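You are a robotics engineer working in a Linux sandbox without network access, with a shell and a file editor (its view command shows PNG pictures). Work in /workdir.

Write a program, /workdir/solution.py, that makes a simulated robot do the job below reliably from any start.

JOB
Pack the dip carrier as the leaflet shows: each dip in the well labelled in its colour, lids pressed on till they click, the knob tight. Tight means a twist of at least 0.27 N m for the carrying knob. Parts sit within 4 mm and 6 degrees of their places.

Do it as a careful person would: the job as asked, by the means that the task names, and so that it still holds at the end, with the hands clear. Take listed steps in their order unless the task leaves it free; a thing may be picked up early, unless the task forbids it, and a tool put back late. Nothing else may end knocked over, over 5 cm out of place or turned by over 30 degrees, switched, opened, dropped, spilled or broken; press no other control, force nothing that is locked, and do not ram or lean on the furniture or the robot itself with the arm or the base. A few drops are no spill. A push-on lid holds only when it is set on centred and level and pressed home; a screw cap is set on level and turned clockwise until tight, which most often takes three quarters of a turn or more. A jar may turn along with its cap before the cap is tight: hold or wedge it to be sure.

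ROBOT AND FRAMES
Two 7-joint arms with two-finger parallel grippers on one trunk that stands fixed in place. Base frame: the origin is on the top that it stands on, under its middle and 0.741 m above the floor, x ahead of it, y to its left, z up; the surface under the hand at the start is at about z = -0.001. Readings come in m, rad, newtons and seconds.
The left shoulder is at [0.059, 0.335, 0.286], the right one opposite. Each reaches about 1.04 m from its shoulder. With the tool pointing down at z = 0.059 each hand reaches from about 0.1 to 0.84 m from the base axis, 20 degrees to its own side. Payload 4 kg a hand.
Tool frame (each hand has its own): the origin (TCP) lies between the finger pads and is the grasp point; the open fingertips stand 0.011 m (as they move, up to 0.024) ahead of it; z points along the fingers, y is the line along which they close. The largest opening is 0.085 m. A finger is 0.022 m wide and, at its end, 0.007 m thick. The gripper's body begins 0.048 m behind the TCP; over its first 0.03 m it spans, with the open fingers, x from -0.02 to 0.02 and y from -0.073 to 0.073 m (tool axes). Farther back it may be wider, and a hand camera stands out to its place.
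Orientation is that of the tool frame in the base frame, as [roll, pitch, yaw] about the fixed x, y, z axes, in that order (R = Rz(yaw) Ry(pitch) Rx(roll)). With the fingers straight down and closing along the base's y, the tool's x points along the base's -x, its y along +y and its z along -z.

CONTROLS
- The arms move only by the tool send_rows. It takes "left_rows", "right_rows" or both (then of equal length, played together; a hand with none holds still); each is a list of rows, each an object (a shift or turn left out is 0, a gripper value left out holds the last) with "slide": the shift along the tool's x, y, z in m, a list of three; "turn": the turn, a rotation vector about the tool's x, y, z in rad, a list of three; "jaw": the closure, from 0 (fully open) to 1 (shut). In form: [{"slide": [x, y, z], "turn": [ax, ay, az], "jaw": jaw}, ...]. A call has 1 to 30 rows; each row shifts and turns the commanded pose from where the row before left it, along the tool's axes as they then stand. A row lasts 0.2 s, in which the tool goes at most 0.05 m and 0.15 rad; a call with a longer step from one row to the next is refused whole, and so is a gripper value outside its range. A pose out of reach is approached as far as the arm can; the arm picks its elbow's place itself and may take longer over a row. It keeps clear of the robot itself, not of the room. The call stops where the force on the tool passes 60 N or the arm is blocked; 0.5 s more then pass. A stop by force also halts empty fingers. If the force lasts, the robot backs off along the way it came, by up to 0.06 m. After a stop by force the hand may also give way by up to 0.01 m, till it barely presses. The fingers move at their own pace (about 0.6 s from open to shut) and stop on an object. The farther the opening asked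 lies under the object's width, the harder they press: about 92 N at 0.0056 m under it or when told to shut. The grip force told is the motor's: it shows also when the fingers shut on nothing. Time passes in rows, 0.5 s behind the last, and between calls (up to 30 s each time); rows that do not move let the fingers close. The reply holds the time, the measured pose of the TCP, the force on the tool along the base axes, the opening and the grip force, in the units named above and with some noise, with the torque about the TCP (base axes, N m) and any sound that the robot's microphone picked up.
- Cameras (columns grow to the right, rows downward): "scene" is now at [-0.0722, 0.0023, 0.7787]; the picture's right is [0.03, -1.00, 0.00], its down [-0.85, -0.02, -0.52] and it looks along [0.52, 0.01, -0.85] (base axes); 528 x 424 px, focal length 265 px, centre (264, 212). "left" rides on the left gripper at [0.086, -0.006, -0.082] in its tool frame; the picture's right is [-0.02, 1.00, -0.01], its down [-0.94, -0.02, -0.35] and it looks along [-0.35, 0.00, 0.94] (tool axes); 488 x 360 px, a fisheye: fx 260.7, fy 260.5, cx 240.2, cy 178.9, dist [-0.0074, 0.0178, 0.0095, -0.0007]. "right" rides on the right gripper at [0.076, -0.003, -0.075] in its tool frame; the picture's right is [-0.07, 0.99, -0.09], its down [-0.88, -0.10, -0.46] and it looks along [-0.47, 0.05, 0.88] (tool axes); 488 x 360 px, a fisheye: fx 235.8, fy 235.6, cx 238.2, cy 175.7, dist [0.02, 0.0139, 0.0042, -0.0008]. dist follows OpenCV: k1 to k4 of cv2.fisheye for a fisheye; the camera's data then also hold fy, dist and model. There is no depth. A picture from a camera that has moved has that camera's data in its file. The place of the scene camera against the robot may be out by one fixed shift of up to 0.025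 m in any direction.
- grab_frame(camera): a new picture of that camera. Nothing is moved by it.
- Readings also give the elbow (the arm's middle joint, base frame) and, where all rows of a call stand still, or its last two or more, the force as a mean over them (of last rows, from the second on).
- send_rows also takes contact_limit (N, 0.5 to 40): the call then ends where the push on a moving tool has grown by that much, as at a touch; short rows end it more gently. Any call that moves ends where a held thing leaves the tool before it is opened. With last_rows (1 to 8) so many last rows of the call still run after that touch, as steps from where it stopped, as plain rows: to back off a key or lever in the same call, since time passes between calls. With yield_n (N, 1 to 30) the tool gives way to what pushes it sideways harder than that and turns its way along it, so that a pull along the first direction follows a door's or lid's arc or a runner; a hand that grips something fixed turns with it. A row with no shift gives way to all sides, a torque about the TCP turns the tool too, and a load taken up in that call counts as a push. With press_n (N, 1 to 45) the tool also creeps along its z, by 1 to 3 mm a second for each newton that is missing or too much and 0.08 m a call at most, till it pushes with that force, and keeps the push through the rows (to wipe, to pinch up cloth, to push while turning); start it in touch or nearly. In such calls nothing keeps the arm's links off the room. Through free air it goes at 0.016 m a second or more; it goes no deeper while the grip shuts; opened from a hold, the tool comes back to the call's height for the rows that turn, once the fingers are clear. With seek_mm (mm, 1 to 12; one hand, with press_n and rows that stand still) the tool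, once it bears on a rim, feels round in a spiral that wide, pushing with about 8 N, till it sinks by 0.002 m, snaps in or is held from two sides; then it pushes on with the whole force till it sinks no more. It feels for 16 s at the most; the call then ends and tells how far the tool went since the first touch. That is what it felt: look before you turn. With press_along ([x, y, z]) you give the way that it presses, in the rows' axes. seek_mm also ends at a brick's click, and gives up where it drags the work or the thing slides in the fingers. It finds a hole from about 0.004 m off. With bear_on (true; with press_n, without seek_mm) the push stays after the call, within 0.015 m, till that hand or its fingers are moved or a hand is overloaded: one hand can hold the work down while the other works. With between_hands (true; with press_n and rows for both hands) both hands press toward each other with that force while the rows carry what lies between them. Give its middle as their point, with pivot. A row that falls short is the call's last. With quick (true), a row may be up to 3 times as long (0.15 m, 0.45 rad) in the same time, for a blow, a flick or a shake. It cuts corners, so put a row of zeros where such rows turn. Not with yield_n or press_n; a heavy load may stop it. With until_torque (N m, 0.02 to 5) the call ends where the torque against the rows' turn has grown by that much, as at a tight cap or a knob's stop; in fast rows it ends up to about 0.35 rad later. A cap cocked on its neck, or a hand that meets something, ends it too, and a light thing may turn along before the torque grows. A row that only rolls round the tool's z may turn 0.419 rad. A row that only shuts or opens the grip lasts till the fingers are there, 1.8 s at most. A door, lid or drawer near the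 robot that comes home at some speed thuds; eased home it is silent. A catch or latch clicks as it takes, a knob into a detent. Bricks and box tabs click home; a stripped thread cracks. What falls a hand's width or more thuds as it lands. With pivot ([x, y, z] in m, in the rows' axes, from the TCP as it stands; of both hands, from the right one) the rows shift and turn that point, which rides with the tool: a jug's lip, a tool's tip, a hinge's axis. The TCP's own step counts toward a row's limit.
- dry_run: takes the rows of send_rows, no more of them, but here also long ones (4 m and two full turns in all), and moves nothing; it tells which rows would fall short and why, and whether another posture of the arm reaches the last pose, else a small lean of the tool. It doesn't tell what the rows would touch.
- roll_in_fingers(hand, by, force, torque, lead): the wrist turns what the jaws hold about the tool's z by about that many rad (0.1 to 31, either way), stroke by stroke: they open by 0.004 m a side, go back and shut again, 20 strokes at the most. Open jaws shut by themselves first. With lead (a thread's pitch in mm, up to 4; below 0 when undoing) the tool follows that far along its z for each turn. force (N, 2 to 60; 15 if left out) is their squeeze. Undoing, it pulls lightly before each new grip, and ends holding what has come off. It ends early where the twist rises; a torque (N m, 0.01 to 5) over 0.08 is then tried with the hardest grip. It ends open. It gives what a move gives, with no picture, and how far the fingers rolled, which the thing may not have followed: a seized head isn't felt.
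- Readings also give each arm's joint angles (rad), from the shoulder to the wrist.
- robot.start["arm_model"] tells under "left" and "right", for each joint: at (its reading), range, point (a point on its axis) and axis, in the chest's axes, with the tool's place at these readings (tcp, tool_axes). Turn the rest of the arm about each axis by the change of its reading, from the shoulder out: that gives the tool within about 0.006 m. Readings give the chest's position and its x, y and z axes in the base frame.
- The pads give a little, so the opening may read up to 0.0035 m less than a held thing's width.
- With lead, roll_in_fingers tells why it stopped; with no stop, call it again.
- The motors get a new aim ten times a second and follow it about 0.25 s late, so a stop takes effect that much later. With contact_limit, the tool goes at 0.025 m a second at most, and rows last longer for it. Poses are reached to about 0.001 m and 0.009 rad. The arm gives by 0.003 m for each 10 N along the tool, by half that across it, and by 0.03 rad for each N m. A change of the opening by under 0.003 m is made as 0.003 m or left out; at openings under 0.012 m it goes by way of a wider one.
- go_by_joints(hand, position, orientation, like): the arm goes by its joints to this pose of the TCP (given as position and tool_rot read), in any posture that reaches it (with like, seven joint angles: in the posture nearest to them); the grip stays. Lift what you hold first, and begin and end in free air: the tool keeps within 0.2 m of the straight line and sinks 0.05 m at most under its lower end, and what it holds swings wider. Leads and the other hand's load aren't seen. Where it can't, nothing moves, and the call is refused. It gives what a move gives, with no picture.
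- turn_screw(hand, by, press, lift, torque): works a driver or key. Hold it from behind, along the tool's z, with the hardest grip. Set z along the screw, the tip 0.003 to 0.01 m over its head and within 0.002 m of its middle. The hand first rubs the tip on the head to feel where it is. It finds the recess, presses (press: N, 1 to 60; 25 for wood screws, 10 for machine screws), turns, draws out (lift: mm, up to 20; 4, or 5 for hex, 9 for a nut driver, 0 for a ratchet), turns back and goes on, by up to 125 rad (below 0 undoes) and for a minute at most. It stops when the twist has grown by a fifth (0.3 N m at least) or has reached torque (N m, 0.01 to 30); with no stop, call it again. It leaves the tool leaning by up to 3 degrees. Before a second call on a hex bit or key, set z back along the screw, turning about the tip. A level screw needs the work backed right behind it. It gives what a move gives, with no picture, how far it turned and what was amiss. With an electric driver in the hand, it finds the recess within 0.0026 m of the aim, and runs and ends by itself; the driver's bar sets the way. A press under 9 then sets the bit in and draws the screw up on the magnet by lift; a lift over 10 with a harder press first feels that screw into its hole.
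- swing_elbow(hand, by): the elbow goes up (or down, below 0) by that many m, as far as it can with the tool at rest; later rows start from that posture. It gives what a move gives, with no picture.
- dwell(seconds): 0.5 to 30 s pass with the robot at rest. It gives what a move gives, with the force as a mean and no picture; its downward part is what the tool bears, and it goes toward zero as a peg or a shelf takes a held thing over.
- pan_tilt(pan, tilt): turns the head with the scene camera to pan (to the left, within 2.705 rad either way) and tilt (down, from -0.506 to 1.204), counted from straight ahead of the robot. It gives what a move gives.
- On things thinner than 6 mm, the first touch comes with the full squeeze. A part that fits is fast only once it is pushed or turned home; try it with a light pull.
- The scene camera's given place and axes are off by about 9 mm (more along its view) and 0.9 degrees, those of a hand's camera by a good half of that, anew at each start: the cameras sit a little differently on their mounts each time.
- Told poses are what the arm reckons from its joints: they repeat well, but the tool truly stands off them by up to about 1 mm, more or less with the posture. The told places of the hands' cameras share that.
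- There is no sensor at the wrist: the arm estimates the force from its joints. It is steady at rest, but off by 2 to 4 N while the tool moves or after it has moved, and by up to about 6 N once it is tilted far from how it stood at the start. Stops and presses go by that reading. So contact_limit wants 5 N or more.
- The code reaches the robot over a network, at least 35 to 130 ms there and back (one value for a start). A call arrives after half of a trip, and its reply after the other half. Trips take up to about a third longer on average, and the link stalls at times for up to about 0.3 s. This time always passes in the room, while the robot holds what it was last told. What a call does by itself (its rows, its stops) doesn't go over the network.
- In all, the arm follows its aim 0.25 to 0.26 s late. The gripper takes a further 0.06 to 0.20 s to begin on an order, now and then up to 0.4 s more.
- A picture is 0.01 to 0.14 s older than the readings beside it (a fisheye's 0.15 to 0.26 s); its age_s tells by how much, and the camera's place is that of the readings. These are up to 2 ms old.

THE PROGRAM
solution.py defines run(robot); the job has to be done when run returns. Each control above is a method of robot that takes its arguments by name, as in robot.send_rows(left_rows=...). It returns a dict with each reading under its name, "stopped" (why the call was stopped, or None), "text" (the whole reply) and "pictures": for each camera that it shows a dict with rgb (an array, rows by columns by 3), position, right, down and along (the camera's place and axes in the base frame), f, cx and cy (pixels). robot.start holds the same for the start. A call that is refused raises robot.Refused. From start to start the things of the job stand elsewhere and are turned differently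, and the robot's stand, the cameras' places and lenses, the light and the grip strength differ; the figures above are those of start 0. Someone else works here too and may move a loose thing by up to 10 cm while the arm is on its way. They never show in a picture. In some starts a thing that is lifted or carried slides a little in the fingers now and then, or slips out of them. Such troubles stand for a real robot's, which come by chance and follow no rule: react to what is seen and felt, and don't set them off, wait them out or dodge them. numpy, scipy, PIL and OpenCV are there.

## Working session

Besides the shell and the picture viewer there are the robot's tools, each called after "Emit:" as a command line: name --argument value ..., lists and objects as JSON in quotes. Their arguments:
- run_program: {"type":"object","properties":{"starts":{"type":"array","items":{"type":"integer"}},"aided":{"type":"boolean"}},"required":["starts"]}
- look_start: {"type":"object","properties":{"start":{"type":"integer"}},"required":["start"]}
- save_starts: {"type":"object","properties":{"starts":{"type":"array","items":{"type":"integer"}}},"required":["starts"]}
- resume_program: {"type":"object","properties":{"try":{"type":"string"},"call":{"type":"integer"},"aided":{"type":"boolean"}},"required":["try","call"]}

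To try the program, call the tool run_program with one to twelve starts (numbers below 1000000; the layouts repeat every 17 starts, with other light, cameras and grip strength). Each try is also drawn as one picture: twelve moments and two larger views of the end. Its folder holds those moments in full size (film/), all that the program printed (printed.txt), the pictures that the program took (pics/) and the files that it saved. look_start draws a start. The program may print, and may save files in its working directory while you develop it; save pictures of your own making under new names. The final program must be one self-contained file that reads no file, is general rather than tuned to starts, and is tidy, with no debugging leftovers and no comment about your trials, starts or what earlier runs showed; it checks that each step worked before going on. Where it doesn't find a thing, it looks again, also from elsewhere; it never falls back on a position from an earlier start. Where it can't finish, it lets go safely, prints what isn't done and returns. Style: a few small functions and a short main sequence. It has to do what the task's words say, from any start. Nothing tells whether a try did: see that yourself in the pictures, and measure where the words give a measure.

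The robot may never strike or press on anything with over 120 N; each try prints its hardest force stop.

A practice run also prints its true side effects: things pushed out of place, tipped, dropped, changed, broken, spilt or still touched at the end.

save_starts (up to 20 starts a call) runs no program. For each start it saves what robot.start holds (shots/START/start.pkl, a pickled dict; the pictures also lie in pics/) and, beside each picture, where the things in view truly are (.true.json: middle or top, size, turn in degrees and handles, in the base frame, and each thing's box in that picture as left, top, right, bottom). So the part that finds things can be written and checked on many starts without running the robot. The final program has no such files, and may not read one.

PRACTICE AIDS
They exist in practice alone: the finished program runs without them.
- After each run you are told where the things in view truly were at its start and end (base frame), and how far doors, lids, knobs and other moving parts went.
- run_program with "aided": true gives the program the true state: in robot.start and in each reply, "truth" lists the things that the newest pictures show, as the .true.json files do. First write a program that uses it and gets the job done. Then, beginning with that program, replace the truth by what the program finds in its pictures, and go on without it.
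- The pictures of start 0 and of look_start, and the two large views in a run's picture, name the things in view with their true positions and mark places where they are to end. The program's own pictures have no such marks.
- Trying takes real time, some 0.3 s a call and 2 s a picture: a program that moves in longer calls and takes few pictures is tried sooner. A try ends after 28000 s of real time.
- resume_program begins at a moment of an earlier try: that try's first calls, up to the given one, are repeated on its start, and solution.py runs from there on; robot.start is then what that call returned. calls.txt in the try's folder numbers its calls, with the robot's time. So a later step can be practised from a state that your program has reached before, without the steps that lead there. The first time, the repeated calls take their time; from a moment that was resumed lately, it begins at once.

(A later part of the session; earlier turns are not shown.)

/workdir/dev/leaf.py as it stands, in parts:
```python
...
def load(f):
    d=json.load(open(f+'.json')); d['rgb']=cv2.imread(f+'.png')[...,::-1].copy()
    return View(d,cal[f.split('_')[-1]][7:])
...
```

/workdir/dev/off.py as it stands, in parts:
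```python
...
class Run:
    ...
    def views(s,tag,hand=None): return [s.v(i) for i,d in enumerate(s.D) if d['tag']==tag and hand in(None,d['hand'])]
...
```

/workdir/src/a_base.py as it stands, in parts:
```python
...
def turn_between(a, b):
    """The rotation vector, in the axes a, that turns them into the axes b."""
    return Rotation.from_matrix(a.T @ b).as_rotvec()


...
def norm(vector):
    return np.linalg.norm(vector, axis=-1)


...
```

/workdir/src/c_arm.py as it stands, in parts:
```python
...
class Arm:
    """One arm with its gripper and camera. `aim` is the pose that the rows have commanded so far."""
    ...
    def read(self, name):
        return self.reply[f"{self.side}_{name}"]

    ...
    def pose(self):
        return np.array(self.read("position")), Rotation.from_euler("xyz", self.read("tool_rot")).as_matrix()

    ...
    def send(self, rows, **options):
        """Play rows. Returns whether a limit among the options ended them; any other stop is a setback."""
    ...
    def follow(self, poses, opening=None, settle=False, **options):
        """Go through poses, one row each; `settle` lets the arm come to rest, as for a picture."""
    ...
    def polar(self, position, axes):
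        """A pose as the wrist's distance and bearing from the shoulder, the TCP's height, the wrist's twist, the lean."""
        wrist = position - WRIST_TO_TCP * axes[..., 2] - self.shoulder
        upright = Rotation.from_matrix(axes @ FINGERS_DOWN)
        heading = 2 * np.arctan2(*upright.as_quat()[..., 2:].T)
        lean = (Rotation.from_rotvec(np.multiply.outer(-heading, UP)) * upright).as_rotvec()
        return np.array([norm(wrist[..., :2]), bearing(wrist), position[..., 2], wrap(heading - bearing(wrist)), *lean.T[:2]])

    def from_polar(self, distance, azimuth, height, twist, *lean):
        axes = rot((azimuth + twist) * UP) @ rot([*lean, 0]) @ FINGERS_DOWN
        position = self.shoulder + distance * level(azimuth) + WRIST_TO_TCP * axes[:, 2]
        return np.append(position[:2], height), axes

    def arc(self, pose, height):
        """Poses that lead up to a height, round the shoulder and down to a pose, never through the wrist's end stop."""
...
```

View /workdir/runs/017_start19/film.png

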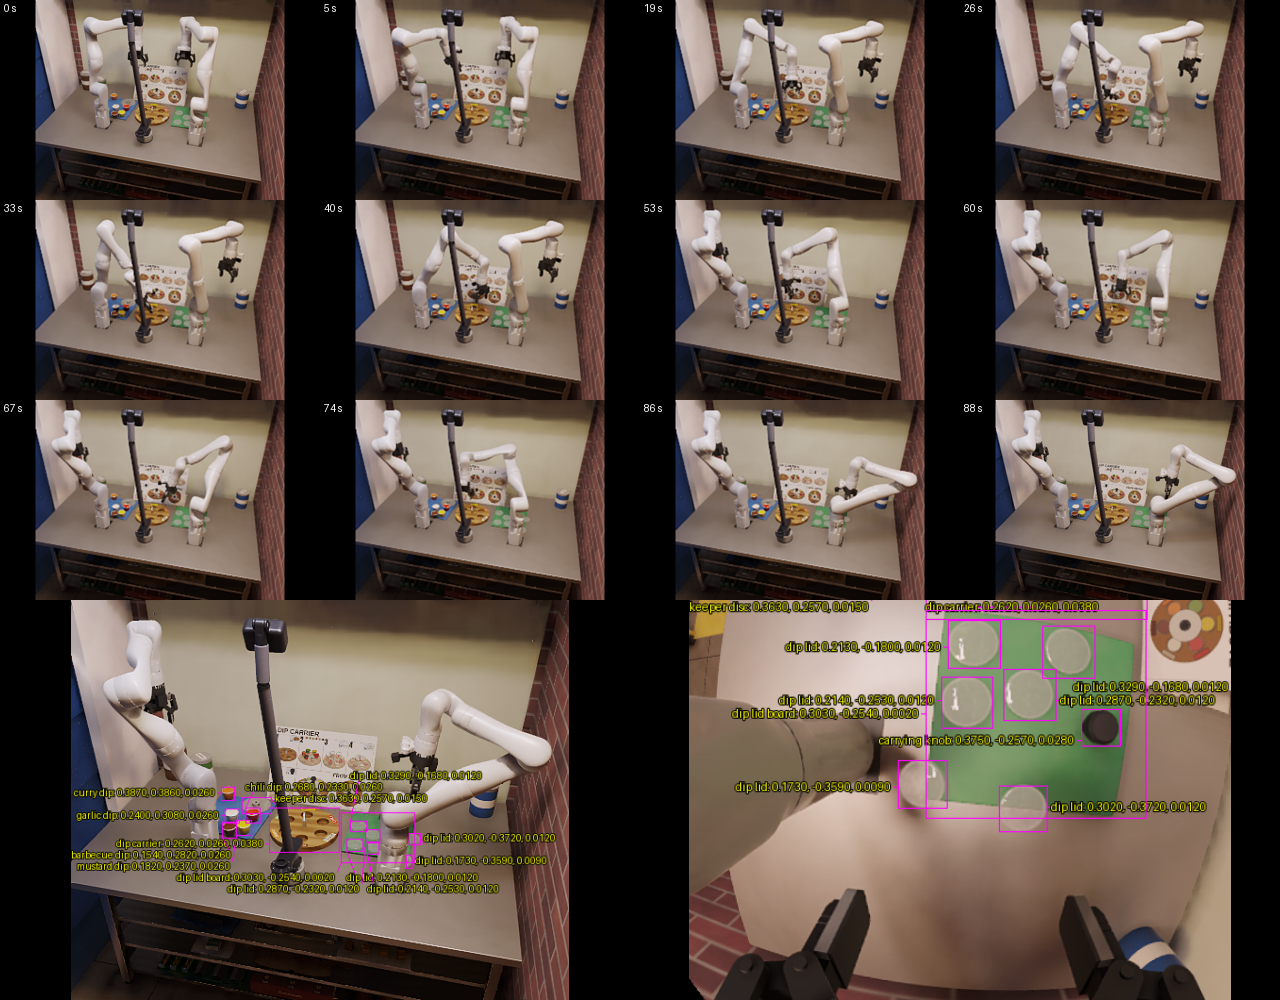

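View /workdir/runs/017_start21/film.png

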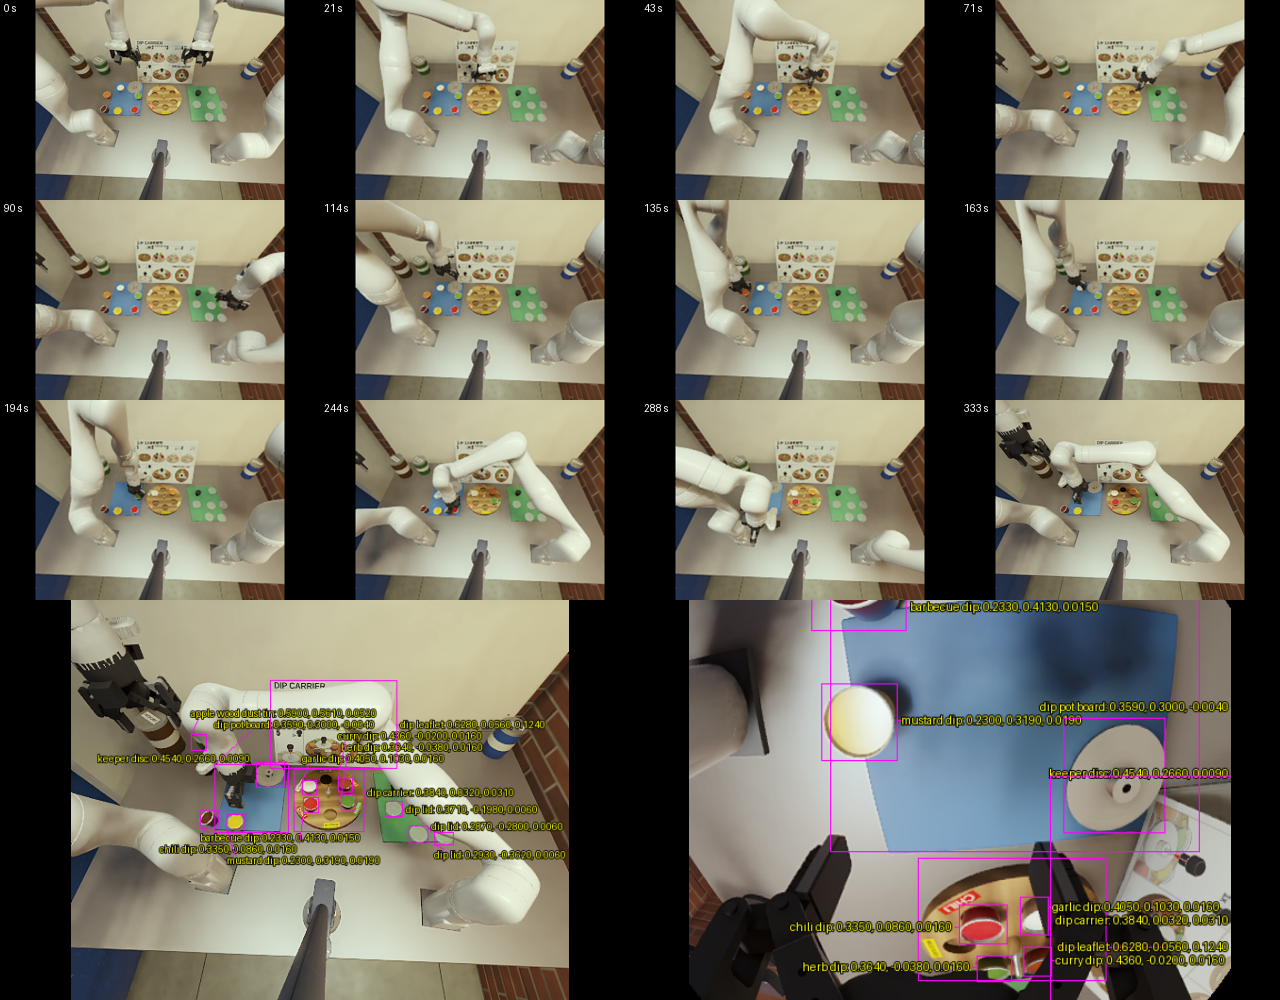

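```bash
cd /workdir; cat > dev/elbow.py <<'E'
import pickle,numpy as np,sys
from scipy.spatial.transform import Rotation as Ro
np.set_printoptions(precision=2,suppress=True,linewidth=200)
S=pickle.load(open('/workdir/shots/19/start.pkl','rb'))
def fk(side,q):
    m=S['arm_model'][side]; P=np.vstack([m['point'],m['tcp']]); A=np.array(m['axis']); T=np.array(m['tool_axes']).T
    for i in range(7):
        R=Ro.from_rotvec(A[i]*(q[i]-m['at'][i])).as_matrix()
        P[i+1:]=(P[i+1:]-P[i])@R.T+P[i]; A[i+1:]=A[i+1:]@R.T; T=R@T
    return P+S['chest position'],T
def swivel(P):
    s,e,w=P[1],P[3],P[5]; n=(w-s)/np.linalg.norm(w-s); up=np.array([0,0,1.])-n*n[2]; up/=np.linalg.norm(up); l=np.cross(up,n)
    return np.degrees(np.arctan2((e-s)@l,(e-s)@up))
if __name__=='__main__':
    D=pickle.load(open(f'/workdir/runs/{sys.argv[1]}/views.pkl','rb'))
    for i,d in enumerate(D):
        if 'q' not in d: print(d.keys()); break
        P,T=fk(d['hand'],d['q']); w=P[5]-P[1]
        print(i,d['hand'][0],d['tag'][:14].ljust(14),np.array(d['q']),'sw %4.0f'%swivel(P),'elb',P[3],'dist %.2f az %4.0f wz %.2f'%(np.hypot(*w[:2]),np.degrees(np.arctan2(w[1],w[0])),w[2]))
E
python3 dev/elbow.py 017_start19; python3 dev/elbow.py 017_start21; python3 dev/elbow.py 013_start19 | awk 'NR%3==0'
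```

```text
0 l find_layout    [-0.13 -0.29 -0.46  2.04 -0.26  0.99  0.34] sw  -16 elb [-0.06  0.32  0.69] dist 0.20 az  -33 wz 0.34
1 r find_layout    [-0.22 -0.29 -0.42  2.04 -0.24  0.98  0.31] sw   14 elb [-0.06 -0.31  0.69] dist 0.20 az   24 wz 0.34
2 l calibrate_came [ 0.38  0.4  -0.73  1.91  0.33  0.96  1.62] sw   18 elb [0.21 0.28 0.67] dist 0.38 az  -54 wz 0.21
3 l calibrate_came [ 0.04  0.57 -0.64  1.96 -0.02  0.68  1.52] sw   21 elb [0.29 0.33 0.64] dist 0.40 az  -29 wz 0.13
4 l calibrate_came [ 0.98  0.4  -0.42  1.99  0.41  1.06  0.46] sw   10 elb [0.15 0.2  0.67] dist 0.37 az  -76 wz 0.17
5 l calibrate_came [ 0.69  0.33 -0.14  2.16  0.07  0.65 -0.1 ] sw    3 elb [0.17 0.25 0.68] dist 0.33 az  -47 wz 0.15
6 l calibrate_came [ 1.54  0.21  0.07  2.46  0.82  0.28 -1.46] sw   -1 elb [0.07 0.24 0.7 ] dist 0.23 az  -86 wz 0.13
7 l calibrate_came [ 0.85  0.22  0.15  2.22 -0.48  0.79 -1.13] sw   -2 elb [0.13 0.26 0.7 ] dist 0.30 az  -43 wz 0.17
8 l calibrate_came [ 1.21  0.54  0.33  1.81 -0.23  0.84 -1.82] sw   -9 elb [0.14 0.13 0.65] dist 0.44 az  -57 wz 0.15
9 r calibrate_came [ 0.65  0.48 -0.66  1.76  0.34  1.02 -2.36] sw  -19 elb [ 0.22 -0.22  0.66] dist 0.42 az   65 wz 0.21
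10 r calibrate_came [ 1.09  0.66 -0.62  1.77  0.83  1.07 -2.25] sw  -22 elb [ 0.18 -0.11  0.62] dist 0.45 az   86 wz 0.13
11 r calibrate_came [ 0.11  0.7  -1.05  1.82  0.36  1.11 -1.28] sw  -37 elb [ 0.33 -0.31  0.61] dist 0.42 az   45 wz 0.17
12 r calibrate_came [ 0.47  0.74 -1.18  1.98  0.83  1.01 -0.88] sw  -42 elb [ 0.31 -0.21  0.6 ] dist 0.38 az   71 wz 0.15
13 r calibrate_came [-0.3   0.82 -1.4   2.23  1.14  0.69 -0.35] sw  -52 elb [ 0.35 -0.43  0.58] dist 0.30 az   35 wz 0.13
14 r calibrate_came [ 0.38  0.84 -1.49  2.07  1.09  1.44  0.55] sw  -55 elb [ 0.35 -0.23  0.57] dist 0.34 az   74 wz 0.17
15 r calibrate_came [ 0.38  1.14 -1.46  1.61  1.14  1.45  1.07] sw  -70 elb [ 0.42 -0.2   0.47] dist 0.49 az   61 wz 0.15
16 r survey<search  [-0.78  0.43 -1.6   2.26  0.65  0.84 -0.7 ] sw  -32 elb [ 0.17 -0.46  0.67] dist 0.25 az   28 wz 0.21
17 r survey<search  [-0.81  0.94 -2.1   2.39  0.74  1.27  0.27] sw  -78 elb [ 0.28 -0.58  0.54] dist 0.19 az   18 wz 0.21
0 l find_layout    [-0.72 -0.36 -0.62  2.04 -0.41  1.04  0.52] sw  -25 elb [-0.06  0.24  0.68] dist 0.20 az  -16 wz 0.34
1 r find_layout    [-0.08 -0.29 -0.4   2.04 -0.23  0.98  0.29] sw   13 elb [-0.06 -0.33  0.69] dist 0.20 az   30 wz 0.34
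2 l calibrate_came [ 0.08  0.68 -0.99  1.65  0.61  1.16  1.52] sw   35 elb [0.32 0.32 0.62] dist 0.46 az  -40 wz 0.21
3 l calibrate_came [-0.2   0.83 -0.91  1.65  0.36  0.89  1.24] sw   38 elb [0.36 0.4  0.57] dist 0.49 az  -20 wz 0.13
4 l calibrate_came [ 0.59  0.58 -0.61  1.75  0.54  1.21  0.4 ] sw   20 elb [0.25 0.21 0.64] dist 0.45 az  -58 wz 0.17
5 l calibrate_came [ 0.32  0.5  -0.36  1.89  0.24  0.79 -0.15] sw   11 elb [0.25 0.27 0.66] dist 0.41 az  -34 wz 0.15
6 l calibrate_came [ 1.13  0.36 -0.02  2.2   0.66  0.41 -1.34] sw    1 elb [0.13 0.2  0.68] dist 0.32 az  -67 wz 0.13
7 l calibrate_came [ 0.5   0.36 -0.03  2.   -0.4   0.82 -1.29] sw    1 elb [0.19 0.26 0.68] dist 0.37 az  -31 wz 0.17
8 l calibrate_came [ 0.83  0.67  0.17  1.53 -0.13  0.96 -1.93] sw   -6 elb [0.24 0.14 0.62] dist 0.51 az  -42 wz 0.15
9 r calibrate_came [ 0.65  0.59 -0.41  1.51  0.25  1.09 -2.15] sw  -14 elb [ 0.25 -0.19  0.64] dist 0.50 az   52 wz 0.20
10 r calibrate_came [ 1.    0.76 -0.36  1.49  0.69  1.09 -2.04] sw  -15 elb [ 0.22 -0.09  0.59] dist 0.53 az   70 wz 0.13
11 r calibrate_came [ 0.18  0.74 -0.74  1.54  0.25  1.2  -1.07] sw  -29 elb [ 0.34 -0.29  0.6 ] dist 0.50 az   36 wz 0.17
12 r calibrate_came [ 0.4   0.75 -0.93  1.76  0.7   1.   -0.56] sw  -35 elb [ 0.32 -0.23  0.6 ] dist 0.45 az   57 wz 0.15
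13 r calibrate_came [-0.26  0.78 -1.12  1.98  0.87  0.62  0.  ] sw  -42 elb [ 0.34 -0.41  0.59] dist 0.39 az   27 wz 0.13
14 r calibrate_came [ 0.31  0.81 -1.22  1.83  1.06  1.36  0.72] sw  -47 elb [ 0.35 -0.25  0.58] dist 0.42 az   60 wz 0.17
15 r calibrate_came [ 0.33  1.13 -1.27  1.31  1.06  1.42  1.36] sw  -63 elb [ 0.42 -0.22  0.47] dist 0.57 az   49 wz 0.14
16 r survey<search  [-0.38  0.43 -1.01  1.97  0.54  0.84 -0.51] sw  -24 elb [ 0.22 -0.4   0.67] dist 0.35 az   22 wz 0.21
17 r survey<search  [-1.21  0.15 -1.83  2.33  0.25  0.71 -0.27] sw  -10 elb [ 0.07 -0.39  0.7 ] dist 0.21 az   31 wz 0.21
18 r survey<search  [-1.76  0.21 -2.06  2.39  0.4   0.78 -0.97] sw  -13 elb [ 0.03 -0.41  0.7 ] dist 0.19 az   11 wz 0.21
19 r survey<search  [-0.82  0.43 -1.13  2.03  0.58  0.85 -0.62] sw  -26 elb [ 0.17 -0.46  0.67] dist 0.33 az    2 wz 0.21
20 l survey<search  [ 0.25  0.11  0.48  2.19 -0.1   0.7   0.17] sw   -4 elb [0.11 0.32 0.7 ] dist 0.28 az   10 wz 0.21
21 l survey<search  [ 0.46 -0.13  0.26  2.42  0.24  0.84 -1.55] sw    2 elb [0.02 0.36 0.7 ] dist 0.19 az  -12 wz 0.21
22 l survey<search  [ 1.   -0.21  0.76  2.44  0.06  0.76  0.76] sw   12 elb [0.02 0.4  0.7 ] dist 0.18 az   -7 wz 0.21
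23 l survey<search  [ 0.98  0.18  0.89  2.16 -0.25  0.73  0.32] sw  -10 elb [0.11 0.27 0.7 ] dist 0.30 az  -13 wz 0.21
24 l inspect        [ 0.25  0.33  1.02  2.38 -0.48  0.64  0.63] sw  -19 elb [0.2  0.3  0.68] dist 0.26 az   32 wz 0.14
25 l inspect        [ 0.58  0.3   0.93  2.39 -0.43  0.61  0.55] sw  -16 elb [0.17 0.27 0.69] dist 0.25 az    9 wz 0.14
26 l reach_round<mo [ 0.25  0.5   0.83  2.3  -0.68  0.6   0.71] sw  -22 elb [0.26 0.29 0.65] dist 0.30 az   20 wz 0.11
27 l take_aim<set_o [ 1.11  0.62  0.57  1.7  -0.4   0.94  0.39] sw  -19 elb [0.17 0.11 0.63] dist 0.47 az  -44 wz 0.15
28 l move_to_seat   [ 1.07  0.74  0.55  1.57 -0.45  0.95  0.4 ] sw  -21 elb [0.2  0.08 0.59] dist 0.51 az  -44 wz 0.12
29 l inspect        [ 0.49  0.38  0.95  2.24 -0.47  0.73  0.53] sw  -20 elb [0.21 0.26 0.67] dist 0.30 az   13 wz 0.15
30 l inspect        [ 0.76  0.35  0.85  2.24 -0.41  0.7   0.51] sw  -17 elb [0.17 0.23 0.68] dist 0.30 az   -6 wz 0.15
31 l reach_round<mo [ 0.41  0.5   0.65  2.14 -0.5   0.66  0.98] sw  -17 elb [0.25 0.26 0.65] dist 0.35 az    4 wz 0.12
32 l take_aim<set_o [ 0.96  0.43  0.56  2.04 -0.33  0.76  0.72] sw  -13 elb [0.17 0.19 0.67] dist 0.37 az  -32 wz 0.15
33 l move_to_seat   [ 0.95  0.57  0.52  1.92 -0.38  0.77  0.69] sw  -16 elb [0.2  0.15 0.64] dist 0.42 az  -34 wz 0.12
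34 l inspect        [ 0.83  0.3   0.81  2.3  -0.36  0.66  0.51] sw  -14 elb [0.15 0.24 0.69] dist 0.28 az  -11 wz 0.15
35 l inspect        [ 1.09  0.25  0.67  2.33 -0.26  0.63  0.42] sw  -10 elb [0.12 0.24 0.69] dist 0.27 az  -32 wz 0.15
36 l reach_round<mo [ 0.86  0.45  0.66  2.22 -0.49  0.61  0.55] sw  -16 elb [0.19 0.19 0.66] dist 0.32 az  -22 wz 0.12
37 l take_aim<set_o [ 1.51  0.68  0.86  1.75 -0.6   1.   -0.69] sw  -29 elb [0.08 0.06 0.61] dist 0.46 az  -56 wz 0.15
38 l move_to_seat   [ 1.38  0.74  0.8   1.72 -0.63  0.95 -0.6 ] sw  -30 elb [0.12 0.05 0.59] dist 0.47 az  -51 wz 0.12
39 r inspect        [ 0.82  0.94 -1.03  1.43  0.82  1.23 -0.63] sw  -46 elb [ 0.3  -0.09  0.54] dist 0.53 az   77 wz 0.15
40 r inspect        [ 0.61  0.92 -1.01  1.46  0.8   1.2  -0.68] sw  -45 elb [ 0.34 -0.15  0.55] dist 0.53 az   65 wz 0.15
41 r reach_round<mo [ 0.79  1.05 -0.97  1.29  0.86  1.24 -0.6 ] sw  -47 elb [ 0.32 -0.08  0.5 ] dist 0.58 az   71 wz 0.12
42 r take_aim<set_o [ 0.55  0.73 -0.83  1.67  0.61  1.01 -1.46] sw  -32 elb [ 0.3  -0.19  0.6 ] dist 0.47 az   61 wz 0.15
43 r move_to_seat   [ 0.52  0.82 -0.79  1.62  0.67  0.98 -1.41] sw  -33 elb [ 0.33 -0.18  0.58] dist 0.50 az   57 wz 0.12
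44 r find_carrier<r [ 0.09  0.58 -1.18  1.74  0.64  1.14 -0.66] sw  -36 elb [ 0.28 -0.32  0.64] dist 0.41 az   49 wz 0.25
45 l survey<search  [ 1.   -0.92  0.94  2.43  0.57  1.35  1.16] sw   77 elb [-0.11  0.61  0.55] dist 0.18 az   54 wz 0.22
46 l survey<search  [ 1.73 -0.09  0.27  2.4   0.01  1.13 -0.04] sw    2 elb [0.07 0.37 0.7 ] dist 0.20 az  -85 wz 0.21
47 l survey<search  [ 1.69 -0.34  0.94  2.44  0.18  0.87  1.07] sw   24 elb [0.08 0.47 0.68] dist 0.17 az  -28 wz 0.21
48 l survey<search  [ 1.15 -0.4   0.98  2.44  0.29  0.85  0.67] sw   29 elb [0.   0.48 0.68] dist 0.17 az    9 wz 0.22
49 r inspect        [ 0.97  1.12 -1.13  1.06  0.96  1.44 -0.19] sw  -57 elb [ 0.28 -0.02  0.47] dist 0.62 az   79 wz 0.15
50 r inspect        [ 0.89  1.18 -1.1   0.84  0.97  1.51 -0.05] sw  -58 elb [ 0.31 -0.03  0.45] dist 0.65 az   70 wz 0.15
2 l lookout        [-0.13 -0.29 -0.46  2.04 -0.26  0.99  0.34] sw  -16 elb [-0.06  0.32  0.69] dist 0.20 az  -33 wz 0.34
5 r cal            [ 1.03  0.7  -0.73  1.76  0.91  1.12 -2.32] sw  -27 elb [ 0.2  -0.1   0.61] dist 0.45 az   86 wz 0.13
8 r cal            [-0.28  0.9  -1.56  2.33  1.23  0.79 -0.46] sw  -60 elb [ 0.37 -0.43  0.55] dist 0.27 az   39 wz 0.13
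11 r survey         [-0.38  0.29 -2.27  2.4   0.39  1.05 -2.4 ] sw  -17 elb [ 0.16 -0.39  0.69] dist 0.17 az   99 wz 0.22
14 r survey         [-1.07  1.16 -2.24  2.35  0.51  1.68 -1.64] sw  -99 elb [ 0.23 -0.68  0.46] dist 0.20 az   -9 wz 0.22
17 l cal            [ 1.15  0.5  -0.22  1.76  0.05  1.19 -0.21] sw    7 elb [0.15 0.15 0.65] dist 0.44 az  -75 wz 0.17
20 l cal            [ 1.07  0.17  0.23  2.28 -0.49  0.78 -1.13] sw   -2 elb [0.1  0.27 0.7 ] dist 0.27 az  -51 wz 0.17
23 l survey         [ 0.09 -0.23 -0.58  2.4  -0.02  0.82 -0.77] sw  -12 elb [-0.04  0.34  0.7 ] dist 0.17 az  -49 wz 0.22
26 l close dip      [-0.26  0.24  0.08  2.25 -0.02  0.66  0.1 ] sw   -1 elb [0.16 0.36 0.69] dist 0.29 az   18 wz 0.16
29 l lifted dip     [ 0.24  0.47  0.55  2.21 -0.46  0.57 -1.97] sw  -14 elb [0.25 0.29 0.66] dist 0.33 az    9 wz 0.11
32 l placed dip     [ 1.08  0.34 -0.2   2.35  0.16  0.46 -0.1 ] sw    5 elb [0.13 0.21 0.68] dist 0.27 az  -72 wz 0.11
35 l hover dip      [0.53 0.3  0.03 2.41 0.09 0.52 0.47] sw    0 elb [0.17 0.27 0.69] dist 0.26 az  -30 wz 0.12
38 l near dip       [ 1.03  0.64 -0.12  1.81  0.1   0.8  -0.04] sw    5 elb [0.19 0.12 0.62] dist 0.45 az  -65 wz 0.10
41 l close dip      [ 0.5   0.14 -0.    2.42  0.1   0.87  0.2 ] sw    0 elb [0.12 0.31 0.7 ] dist 0.23 az  -31 wz 0.15
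44 l over dip       [ 1.13  0.58 -0.39  1.82  0.47  1.06  0.45] sw   13 elb [0.16 0.13 0.64] dist 0.44 az  -81 wz 0.14
47 l close dip      [ 0.06  0.13 -0.55  2.44  0.11  0.6   1.93] sw    5 elb [0.11 0.33 0.7 ] dist 0.22 az  -34 wz 0.16
50 l lifted dip     [ 0.4   0.46 -0.32  2.38  0.17  0.74 -0.21] sw    9 elb [0.23 0.26 0.66] dist 0.28 az  -38 wz 0.08
53 l placed dip     [ 0.86  0.7  -0.57  1.9   0.77  1.08  0.34] sw   21 elb [0.24 0.13 0.61] dist 0.43 az  -72 wz 0.09
56 l hover dip      [-0.27  0.44 -0.    2.4   0.01  0.8   0.01] sw    1 elb [0.23 0.38 0.67] dist 0.27 az   14 wz 0.08
59 l near dip       [ 0.45  0.67 -0.31  2.01 -0.18  0.88 -0.58] sw   12 elb [0.3  0.22 0.62] dist 0.40 az  -39 wz 0.06
62 l close dip      [ 0.26  0.28 -0.63  2.4   0.07  0.95 -0.3 ] sw   11 elb [0.17 0.31 0.69] dist 0.25 az  -46 wz 0.14
65 l over dip       [ 0.74  0.71 -0.6   1.85 -0.04  1.12 -0.77] sw   23 elb [0.26 0.15 0.61] dist 0.44 az  -66 wz 0.10
68 r close lid      [-0.19  0.68 -1.29  2.31  0.92  0.87 -1.09] sw  -42 elb [ 0.31 -0.39  0.62] dist 0.28 az   41 wz 0.13
71 r lifted lid     [-0.19  1.22 -1.57  2.41  1.49  1.44  0.93] sw  -76 elb [ 0.44 -0.42  0.44] dist 0.27 az   39 wz 0.08
74 r placed lid     [ 0.27  0.78 -1.    1.96  0.63  0.99 -1.07] sw  -38 elb [ 0.34 -0.26  0.59] dist 0.40 az   53 wz 0.11
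77 r hover lid      [-0.55  1.11 -1.54  2.37  1.17  1.18  1.02] sw  -70 elb [ 0.37 -0.54  0.48] dist 0.27 az   19 wz 0.09
80 r near lid       [ 0.27  0.9  -1.12  1.98  1.02  0.88  0.04] sw  -47 elb [ 0.38 -0.25  0.55] dist 0.40 az   56 wz 0.09
83 r close lid      [-1.05  0.34 -0.81  2.4   0.3   0.67 -0.65] sw  -16 elb [ 0.12 -0.45  0.68] dist 0.25 az  -21 wz 0.13
86 r close lid      [-0.49  0.33 -0.7   2.39  0.41  0.54 -1.33] sw  -14 elb [ 0.17 -0.4   0.69] dist 0.25 az    6 wz 0.13
89 r lifted lid     [-0.72  0.56 -0.72  2.37  0.72  0.55 -0.72] sw  -22 elb [ 0.22 -0.48  0.64] dist 0.28 az   -9 wz 0.08
92 r placed lid     [ 0.62  0.96 -1.15  1.74  1.    1.23  0.27] sw  -50 elb [ 0.34 -0.14  0.53] dist 0.46 az   73 wz 0.12
95 r hover lid      [ 0.17  0.59 -0.86  2.36  0.68  0.71 -0.67] sw  -27 elb [ 0.29 -0.3   0.64] dist 0.28 az   47 wz 0.09
98 r near lid       [ 0.81  0.87 -0.84  1.71  0.61  1.06 -0.83] sw  -36 elb [ 0.29 -0.1   0.56] dist 0.48 az   76 wz 0.09
101 r close lid      [ 1.    0.6  -0.75  1.83  0.51  0.92 -1.33] sw  -25 elb [ 0.19 -0.14  0.64] dist 0.42 az   87 wz 0.16
104 r lifted lid     [ 0.81  0.82 -0.81  1.71  0.53  1.05 -0.9 ] sw  -34 elb [ 0.28 -0.11  0.58] dist 0.47 az   75 wz 0.11
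107 r placed lid     [ 0.78  0.75 -0.88  1.83  0.53  1.05 -0.83] sw  -33 elb [ 0.27 -0.14  0.6 ] dist 0.44 az   77 wz 0.13
110 r setback        [ 1.14  0.54 -0.45  1.8   0.3   0.87 -2.12] sw  -14 elb [ 0.15 -0.14  0.65] dist 0.43 az   84 wz 0.16
113 r hover lid      [ 0.25  0.46 -0.3   2.41  0.22  0.61 -0.22] sw   -9 elb [ 0.24 -0.29  0.66] dist 0.27 az   29 wz 0.08
116 r near lid       [ 0.92  0.65 -0.48  2.    0.17  0.82 -0.71] sw  -17 elb [ 0.22 -0.13  0.62] dist 0.40 az   73 wz 0.08
119 r close lid      [-0.21  0.35  0.22  2.41  0.08  0.83  0.23] sw    4 elb [ 0.2  -0.37  0.68] dist 0.26 az  -20 wz 0.10
122 r over lid       [ 0.52  0.58 -0.21  2.19 -0.59  0.9  -0.48] sw   -7 elb [ 0.26 -0.22  0.64] dist 0.34 az   40 wz 0.06
125 l close keeper d [-0.08  0.24 -0.34  2.39  0.17  0.52 -0.92] sw    6 elb [0.16 0.34 0.69] dist 0.25 az  -13 wz 0.14
128 l lifted keeper  [ 0.52  0.47  0.37  2.28 -0.39  0.45 -2.71] sw   -9 elb [0.23 0.24 0.66] dist 0.31 az  -14 wz 0.09
131 l placed keeper  [ 0.83  0.44 -0.49  2.08  0.33  0.7  -0.36] sw   13 elb [0.18 0.2  0.67] dist 0.36 az  -70 wz 0.14
134 r hover knob     [ 1.08  0.72  1.27  2.24 -0.93  0.9  -1.83] sw   42 elb [ 0.2  -0.09  0.6 ] dist 0.32 az   14 wz 0.11
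137 r near knob      [ 1.52  0.38  0.42  2.09 -0.23  0.72  0.22] sw    9 elb [ 0.07 -0.17  0.67] dist 0.35 az   70 wz 0.15
```

```bash
cd /workdir; cat > dev/x_elbow.py <<'E'

np.set_printoptions(precision=3, suppress=True, linewidth=200)
def show(arm,tag):
    r=arm.reply; ex=[l[:200] for l in r['text'].split('\n') if not l.startswith(('time_s','left_','right_','chest','head'))]
    print(tag,'t %.1f'%r['time_s'],np.array(arm.read('joint angles')),'elb',np.array(arm.read('elbow')),'err',(arm.pose[0]-arm.aim[0])*1e3,turn_between(arm.pose[1],arm.aim[1]),'F',np.array(arm.read('force')),ex)
def like(arm,pose):
    d,az,h,tw,*_=arm.polar(*pose); s=-1 if arm.side=='left' else 1
    return [s*az,0.4,0,2.0,0,0.8,s*tw]
def gbj(arm,pose):
    try:
        arm.reply=arm.robot.go_by_joints(hand=arm.side,position=pose[0].tolist(),orientation=Rotation.from_matrix(pose[1]).as_euler('xyz').tolist(),like=[float(x) for x in like(arm,pose)])
        arm.aim=pose; show(arm,'gbj  ')
    except arm.robot.Refused as e: print('refused',e)
def run(robot):
    arm=Arm(robot,'right'); L=Arm(robot,'left')
    show(arm,'start')
    gbj(L,L.from_polar(0.2,1.0,0.42,0,0,0))
    arm.reply=robot.swing_elbow(hand='right',by=0.2); show(arm,'swing')
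    for P in [(0.45,1.1,0.17,-2,0,0),(0.3,0.6,0.14,0.8,0,0.3),(0.49,1.0,0.14,2,0,0),(0.2,0.3,0.2,0,0,0.2)]:
        arm.follow(arm.arc(arm.from_polar(*P),0.15),settle=True); show(arm,'rows ')
        arm.reply=robot.swing_elbow(hand='right',by=0.2); show(arm,'swing')
        arm.send([{}]); show(arm,'still')
    for P in [(0.45,1.1,0.17,-2,0,0),(0.3,0.6,0.14,0.8,0,0.3),(0.49,1.0,0.14,2,0,0),(0.2,0.3,0.2,0,0,0.2),(0.18,-0.5,0.2,0,0,0.2),(0.18,-0.4,0.2,0,0,0.2),(0.6,1.2,0.15,0,0,0)]:
        gbj(arm,arm.from_polar(*P))
        arm.send([{}]); show(arm,'still')
    arm.follow(arm.arc(arm.from_polar(0.3,0,0.15,2,0,0),0.15),settle=True); show(arm,'rows ')
    gbj(arm,arm.aim)
E
cat src/a_base.py src/b_vision.py src/c_arm.py dev/x_elbow.py > solution.py
cat > dev/lay.py <<'E'
import json,glob,numpy as np,collections
np.set_printoptions(precision=3,suppress=True,linewidth=200)
A=collections.defaultdict(list)
for s in range(51):
    T={}
    for f in glob.glob(f'/workdir/shots/{s}/pics/*.true.json'):
        j=json.load(open(f)); j=j if isinstance(j,list) else j.get('things',j)
        for t in j: T[(t['name'],tuple(np.round(t.get('centre',t.get('top',[0,0,0])),3)))]=t
    g=lambda n:[np.array(k[1]) for k in T if k[0]==n]
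    if not(g('dip carrier') and g('dip pot board') and g('dip lid board')): continue
    c=g('dip carrier')[0]; side=g('dip pot board')[0]-g('dip lid board')[0]; side[2]=0; side/=np.linalg.norm(side); back=np.cross(side,[0,0,1])
    for k,t in T.items():
        r=np.array(k[1])-c; n=k[0] if not k[0].endswith(' dip') else 'dip'; A[n].append([r@side,r@back,k[1][2],*t.get('size',[0,0,0])])
    for n,y in(('Lsh',.335),('Rsh',-.335)):
        r=np.array([.06,y,0])-c; A[n].append([r@side,r@back,0,0,0,0])
for n,v in A.items(): v=np.array(v); print(n.ljust(22),len(v),v.min(0),v.max(0))
print(np.array(A['Lsh'])[:17,:2].T); print(np.array(A['Rsh'])[:17,:2].T)
E
python3 dev/lay.py
```

```text
Traceback (most recent call last):
  File "/workdir/dev/lay.py", line 17, in <module>
    print(np.array(A['Lsh'])[:17,:2].T); print(np.array(A['Rsh'])[:17,:2].T)
          ~~~~~~~~~~~~~~~~~~^^^^^^^^
IndexError: too many indices for array: array is 1-dimensional, but 2 were indexed
```

Emit:
run_program --starts '[21]' --aided true

```text
start 21: the program ran to its end; ended at 90 s after 31 calls; force stops 0; side effects: none; picture: runs/018_start21/film.png
truly, at the start (base frame, m): dip carrier middle [0.384, 0.032, 0.031], turned 103.0 degrees; barbecue dip middle [0.233, 0.413, 0.015], turned 52.0 degrees; garlic dip middle [0.412, 0.356, 0.019], turned -66.0 degrees; chili dip middle [0.253, 0.211, 0.019], turned 88.0 degrees; mustard dip middle [0.23, 0.319, 0.019], turned -37.0 degrees; herb dip middle [0.363, 0.213, 0.019], turned -111.0 degrees; curry dip middle [0.345, 0.439, 0.01], turned 119.0 degrees; keeper disc middle [0.455, 0.266, 0.009], turned 104.0 degrees; dip lid middle [0.397, -0.385, 0.002], turned -96.0 degrees; dip lid middle [0.287, -0.28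, 0.006], turned -105.0 degrees; dip lid middle [0.293, -0.362, 0.006], turned -108.0 degrees; dip lid middle [0.371, -0.198, 0.006], turned -156.0 degrees; dip lid middle [0.506, -0.313, 0.006], turned -174.0 degrees; dip lid middle [0.376, -0.298, 0.006], turned 62.0 degrees; carrying knob middle [0.455, -0.204, 0.021], turned 28.0 degrees; dip pot board middle [0.359, 0.3, -0.004], turned -83.0 degrees
truly, at the end (base frame, m): dip carrier middle [0.384, 0.032, 0.031], turned 103.0 degrees; barbecue dip middle [0.233, 0.413, 0.015], turned 52.0 degrees; garlic dip middle [0.412, 0.356, 0.019], turned -66.0 degrees; chili dip middle [0.253, 0.211, 0.019], turned 88.0 degrees; mustard dip middle [0.23, 0.319, 0.019], turned -37.0 degrees; herb dip middle [0.363, 0.213, 0.019], turned -111.0 degrees; curry dip middle [0.345, 0.439, 0.01], turned 119.0 degrees; keeper disc middle [0.455, 0.266, 0.009], turned 104.0 degrees; dip lid middle [0.397, -0.385, 0.002], turned -96.0 degrees; dip lid middle [0.287, -0.28, 0.006], turned -105.0 degrees; dip lid middle [0.293, -0.362, 0.006], turned -108.0 degrees; dip lid middle [0.371, -0.198, 0.006], turned -156.0 degrees; dip lid middle [0.506, -0.313, 0.006], turned -174.0 degrees; dip lid middle [0.376, -0.298, 0.006], turned 62.0 degrees; carrying knob middle [0.455, -0.204, 0.021], turned 28.0 degrees; dip lid board middle [0.4, -0.255, -0.004], turned -81.0 degrees
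34 0.695] elb [ 0.146 -0.256  0.691] err [0.07  0.186 0.   ] [-0.    -0.003  0.001] F [ 0.6 -0.5  0.2] ["right joints allow a turn about the tool's z of: [5.76, -3.84]"]
gbj   t 61.9 [ 1.094  0.586  0.157  1.627 -0.101  0.937  2.094] elb [ 0.172 -0.125  0.636] err [-0.248 -0.521 -0.2  ] [-0.002  0.003 -0.003] F [ 0.7 -1.3  1.1] []
still t 62.7 [ 1.094  0.586  0.155  1.627 -0.101  0.937  2.093] elb [ 0.172 -0.125  0.636] err [-0.148 -0.321 -0.2  ] [-0.002  0.003 -0.003] F [ 0.7 -1.   1.2] ["right joints allow a turn about the tool's z of: [5.934, -1.92]"]
gbj   t 69.3 [-0.098 -0.101 -0.328  2.358 -0.021  1.079  0.082] elb [ 0.015 -0.331  0.704] err [-0.031  0.296  0.4  ] [-0.001 -0.001 -0.005] F [0.2 0.8 0.3] []
still t 70.1 [-0.098 -0.099 -0.328  2.356 -0.021  1.079  0.082] elb [ 0.016 -0.331  0.704] err [-0.031  0.296  0.4  ] [-0.001 -0.001 -0.003] F [0.3 0.8 0.2] ["right joints allow a turn about the tool's z of: [3.142, -2.967]"]
gbj   t 73.2 [-0.941 -0.138 -0.349  2.389 -0.033  1.087  0.117] elb [ 0.02  -0.285  0.702] err [ 0.083 -0.43  -0.4  ] [-0.001  0.004  0.001] F [1.4 1.  0.4] []
still t 74.0 [-0.941 -0.141 -0.349  2.389 -0.033  1.086  0.12 ] elb [ 0.019 -0.284  0.702] err [-0.117 -0.33  -0.3  ] [-0.001  0.002  0.001] F [1.5 0.9 0.8] ["right joints allow a turn about the tool's z of: [1.222, -2.618]"]
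gbj   t 75.5 [-0.7   -0.143 -0.229  2.396 -0.019  1.084  0.086] elb [ 0.009 -0.295  0.702] err [-0.665 -0.188 -0.6  ] [ 0.002  0.001 -0.001] F [-0.7 -1.4  1.1] []
still t 76.3 [-0.702 -0.143 -0.229  2.396 -0.019  1.084  0.086] elb [ 0.009 -0.295  0.702] err [-0.565 -0.288 -0.6  ] [-0.     0.001 -0.003] F [-0.6 -1.5  1.2] ["right joints allow a turn about the tool's z of: [1.222, -2.967]"]
gbj   t 82.3 [ 1.344  0.819  0.312  1.15  -0.243  1.213  0.159] elb [ 0.135 -0.031  0.572] err [-0.015  0.077 -0.7  ] [ 0.001  0.006 -0.003] F [ 0.4 -0.2  0.9] []
still t 83.1 [ 1.342  0.817  0.312  1.15  -0.243  1.211  0.159] elb [ 0.135 -0.031  0.572] err [ 0.185 -0.023 -0.2  ] [ 0.001  0.004 -0.003] F [ 0.8 -0.4  0.9] ["right joints allow a turn about the tool's z of: [3.665, -3.491]"]
rows  t 88.1 [ 0.15   0.22   0.201  2.206 -0.063  0.717  2.091] elb [ 0.153 -0.321  0.696] err [-0.21  0.14 -0.07] [-0.     0.002 -0.001] F [1.5 0.1 0.2] ["right joints allow a turn about the tool's z of: [6.283, -1.047]"]
gbj   t 89.7 [-0.089  0.227 -0.084  2.197  0.033  0.717  1.983] elb [ 0.153 -0.344  0.696] err [ 0.09  0.14 -0.07] [-0.     0.002 -0.001] F [ 0.4 -1.3  0.9] []
```

```bash
cd /workdir; sed 's/\["right joints allow[^"]*"\]//' runs/018_start21/printed.txt | cut -c1-260 | head -20; head -c 900 shots/19/pics/000_scene.true.json
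```

```text
start t 0.0 [ 0.136  0.384 -0.545  1.468  0.201  1.346  2.449] elb [ 0.214 -0.315  0.677] err [0. 0. 0.] [0. 0. 0.] F [0. 0. 0.] []
gbj   t 8.6 [-1.019 -0.264  0.005  1.714  0.003  1.688  0.021] elb [-0.002  0.239  0.692] err [-0.06   0.006  0.3  ] [-0.002 -0.004  0.002] F [ 1.1 -2.9 -1.4] []
swing t 10.1 [ 0.367  0.34  -0.202  1.477  0.068  1.33   2.569] elb [ 0.192 -0.285  0.683] err [ 0.  -0.1  0.1] [0. 0. 0.] F [ 0.2 -0.5  1.1] ['right hand out of reach, approached as far as the arm can: row 1']
rows  t 18.4 [ 1.463  0.501  0.545  1.735 -0.304  0.991 -1.705] elb [ 0.089 -0.127  0.653] err [0.197 0.32  0.21 ] [-0.     0.002 -0.002] F [ 1.9 -0.6  1.9] 
swing t 19.6 [ 1.358  0.48   0.389  1.73  -0.216  0.974 -1.789] elb [ 0.107 -0.139  0.658] err [0.297 0.52  0.41 ] [-0.     0.002 -0.002] F [1.2 0.3 1. ] ['right hand out of reach, approached as far as the arm can: row 1']
still t 20.4 [ 1.358  0.48   0.391  1.73  -0.216  0.974 -1.787] elb [ 0.107 -0.139  0.658] err [0.297 0.32  0.31 ] [-0.     0.002 -0.002] F [1.1 0.3 1.1] 
rows  t 25.4 [0.588 0.272 0.007 2.246 0.291 0.852 0.6  ] elb [ 0.157 -0.272  0.691] err [-0.511 -0.08  -0.14 ] [ 0.001  0.    -0.002] F [-0.2  0.   2.2] 
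swing t 26.3 [0.588 0.272 0.007 2.246 0.291 0.852 0.6  ] elb [ 0.157 -0.272  0.691] err [-0.411  0.02  -0.04 ] [ 0.003  0.    -0.002] F [-0.2 -0.1  2.2] ['right hand out of reach, approached as far as the arm can: row 1']
still t 27.2 [0.588 0.272 0.007 2.246 0.291 0.852 0.6  ] elb [ 0.157 -0.272  0.691] err [-0.511  0.02  -0.04 ] [ 0.001  0.    -0.002] F [-0.2  0.1  2.2] 
rows  t 31.4 [ 0.686  0.642 -0.489  1.611  0.353  0.972  1.709] elb [ 0.257 -0.176  0.624] err [ 0.036 -0.365  0.14 ] [0.001 0.004 0.   ] F [-0.4  0.9  1.8] 
swing t 32.8 [ 0.798  0.609 -0.305  1.616  0.218  0.948  1.82 ] elb [ 0.231 -0.163  0.632] err [-0.064 -0.465  0.24 ] [ 0.     0.004 -0.002] F [ 0.  -0.9  1.4] ['right hand out of reach, approached as far as the arm can: row 1']
still t 33.6 [ 0.798  0.611 -0.305  1.616  0.22   0.948  1.82 ] elb [ 0.231 -0.163  0.632] err [ 0.036 -0.465  0.14 ] [ 0.     0.004 -0.002] F [ 0.1 -0.9  1.2] 
rows  t 39.2 [ 0.543 -0.113  0.255  2.374  0.03   1.077 -0.007] elb [ 0.024 -0.358  0.704] err [-0.161 -0.143  0.07 ] [-0.004 -0.001  0.002] F [0.3 1.  0.5] 
swing t 40.1 [ 0.543 -0.113  0.255  2.374  0.03   1.077 -0.007] elb [ 0.024 -0.358  0.704] err [-0.061 -0.143  0.07 ] [-0.002 -0.001  0.002] F [0.1 1.  0.6] ['right hand out of reach, approached as far as the arm can: row 1']
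still t 41.0 [ 0.543 -0.113  0.255  2.374  0.03   1.077 -0.007] elb [ 0.024 -0.358  0.704] err [-0.061 -0.143  0.07 ] [-0.002 -0.001  0.002] F [0.1 0.9 0.4] 
gbj   t 47.2 [ 1.25   0.469  0.232  1.726 -0.129  0.962 -1.868] elb [ 0.126 -0.15   0.66 ] err [0.082 0.357 0.3  ] [0.002 0.002 0.002] F [ 0.8 -1.9  0.7] []
still t 48.1 [ 1.25   0.469  0.232  1.726 -0.129  0.962 -1.868] elb [ 0.126 -0.15   0.66 ] err [ 0.382  0.157 -0.1  ] [0.002 0.002 0.002] F [ 0.4 -1.8  0.3] 
gbj   t 56.3 [0.759 0.271 0.22  2.251 0.223 0.834 0.695] elb [ 0.146 -0.256  0.691] err [-0.03   0.286  0.1  ] [-0.    -0.003  0.001] F [ 0.6 -0.6  0.1] []
still t 57.1 [0.757 0.271 0.22  2.251 0.223 0.834 0.695] elb [ 0.146 -0.256  0.691] err [0.07  0.186 0.   ] [-0.    -0.003  0.001] F [ 0.6 -0.5  0.2] 
gbj   t 61.9 [ 1.094  0.586  0.157  1.627 -0.101  0.937  2.094] elb [ 0.172 -0.125  0.636] err [-0.248 -0.521 -0.2  ] [-0.002  0.003 -0.003] F [ 0.7 -1.3  1.1] []
{"time_s": 0.0, "things": [{"name": "dip carrier", "centre": [0.262, 0.026, 0.038], "size": [0.261, 0.261, 0.082], "yaw": -81.0, "tilt": 0, "foot_top_z": [-0.003, 0.079], "box": [210, 220, 284, 267]}, {"name": "barbecue dip", "centre": [0.154, 0.282, 0.026], "size": [0.053, 0.053, 0.038], "yaw": 153.0, "tilt": 0, "foot_top_z": [0.006, 0.045], "box": [160, 235, 175, 252]}, {"name": "garlic dip", "centre": [0.24, 0.308, 0.026], "size": [0.053, 0.053, 0.038], "yaw": 89.0, "tilt": 0, "foot_top_z": [0.006, 0.045], "box": [163, 221, 178, 236]}, {"name": "chili dip", "centre": [0.268, 0.233, 0.026], "size": [0.053, 0.053, 0.038], "yaw": 83.0, "tilt": 0, "foot_top_z": [0.006, 0.045], "box": [185, 220, 200, 236]}, {"name": "mustard dip", "centre": [0.182, 0.237, 0.026], "size": [0.053, 0.053, 0.038], "yaw": 26.0, "tilt": 0, "foot_top_z": [0.006, 0.045], "box":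 [175, 233, 191, 249]}, {"name": "her
```

```bash
cd /workdir; cat > dev/lay.py <<'E'
import json,glob,numpy as np,collections
np.set_printoptions(precision=2,suppress=True,linewidth=200)
A=collections.defaultdict(list)
for s in range(51):
    T={}
    for f in glob.glob(f'/workdir/shots/{s}/pics/*.true.json'):
        for t in json.load(open(f))['things']: T[(t['name'],tuple(np.round(t.get('centre',t.get('top',[0,0,0])),3)))]=t
    g=lambda n:[t for k,t in T.items() if k[0]==n]
    if not(g('dip carrier') and g('dip leaflet')): print('skip',s); continue
    c=np.array(g('dip carrier')[0]['centre']); y=np.radians(g('dip leaflet')[0]['yaw'])
    l=np.array(g('dip leaflet')[0]['centre'])-c
    back=max([np.array([np.cos(y+k*np.pi/2),np.sin(y+k*np.pi/2),0]) for k in range(4)],key=lambda b:b@l); side=np.cross([0,0,1],back)
    for k,t in T.items():
        r=np.array(k[1])-c; n=k[0] if not k[0].endswith(' dip') else 'dip'; A[n].append([r@side,r@back,k[1][2],*t.get('size',[0,0,0])])
    for n,y in(('Lsh',.335),('Rsh',-.335)):
        r=np.array([.06,y,0])-c; A[n].append([r@side,r@back,np.degrees(np.arctan2(back[1],back[0])),0,0,0])
for n,v in A.items(): v=np.array(v); print(n.ljust(22),len(v),v.min(0),v.max(0))
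print(np.array(A['Lsh'])[:17,:3].T); print(np.array(A['Rsh'])[:17,:2].T)
E
python3 dev/lay.py
```

```text
skip 0
skip 3
skip 6
skip 7
skip 8
skip 10
skip 11
skip 12
skip 13
skip 14
skip 15
skip 17
skip 18
skip 21
skip 22
skip 24
skip 25
skip 27
skip 28
skip 29
skip 30
skip 32
skip 33
skip 34
skip 35
skip 37
skip 38
skip 39
skip 40
skip 41
skip 42
skip 44
skip 45
skip 46
skip 48
skip 49
dip carrier            15 [0.   0.   0.03 0.23 0.23 0.07] [0.   0.   0.04 0.26 0.26 0.08]
dip                    90 [ 0.16 -0.12  0.01  0.05  0.05  0.03] [0.41 0.14 0.03 0.05 0.05 0.04]
keeper disc            15 [0.2  0.08 0.01 0.1  0.1  0.01] [0.23 0.11 0.02 0.12 0.12 0.02]
dip lid                90 [-0.42 -0.14 -0.    0.05  0.05  0.01] [-0.16  0.16  0.01  0.06  0.06  0.01]
carrying knob          15 [-0.43 -0.12  0.01  0.04  0.04  0.04] [-0.18  0.11  0.03  0.04  0.04  0.04]
dip leaflet            15 [-0.03  0.25  0.12  0.42  0.19  0.27] [0.02 0.28 0.13 0.42 0.19 0.27]
Lsh                    15 [ 0.19 -0.38 -7.    0.    0.    0.  ] [ 0.57  0.1  49.    0.    0.    0.  ]
Rsh                    15 [-0.48 -0.41 -7.    0.    0.    0.  ] [ 0.1  -0.21 49.    0.    0.    0.  ]
[[ 0.19  0.32  0.34  0.28  0.53  0.36  0.32  0.34  0.38  0.53  0.32  0.32  0.53  0.57  0.36]
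 [-0.37 -0.19 -0.29 -0.38  0.1  -0.31 -0.19 -0.25 -0.33  0.1  -0.3  -0.19  0.1   0.06 -0.31]
 [-5.    2.    6.   -5.   49.   -7.    2.    6.    2.   49.    5.    2.   49.   45.   -7.  ]]
[[-0.48 -0.35 -0.33 -0.38  0.1  -0.3  -0.35 -0.33 -0.29  0.1  -0.35 -0.35  0.1   0.09 -0.3 ]
 [-0.31 -0.21 -0.36 -0.32 -0.41 -0.23 -0.21 -0.32 -0.35 -0.41 -0.36 -0.21 -0.41 -0.41 -0.23]]
```

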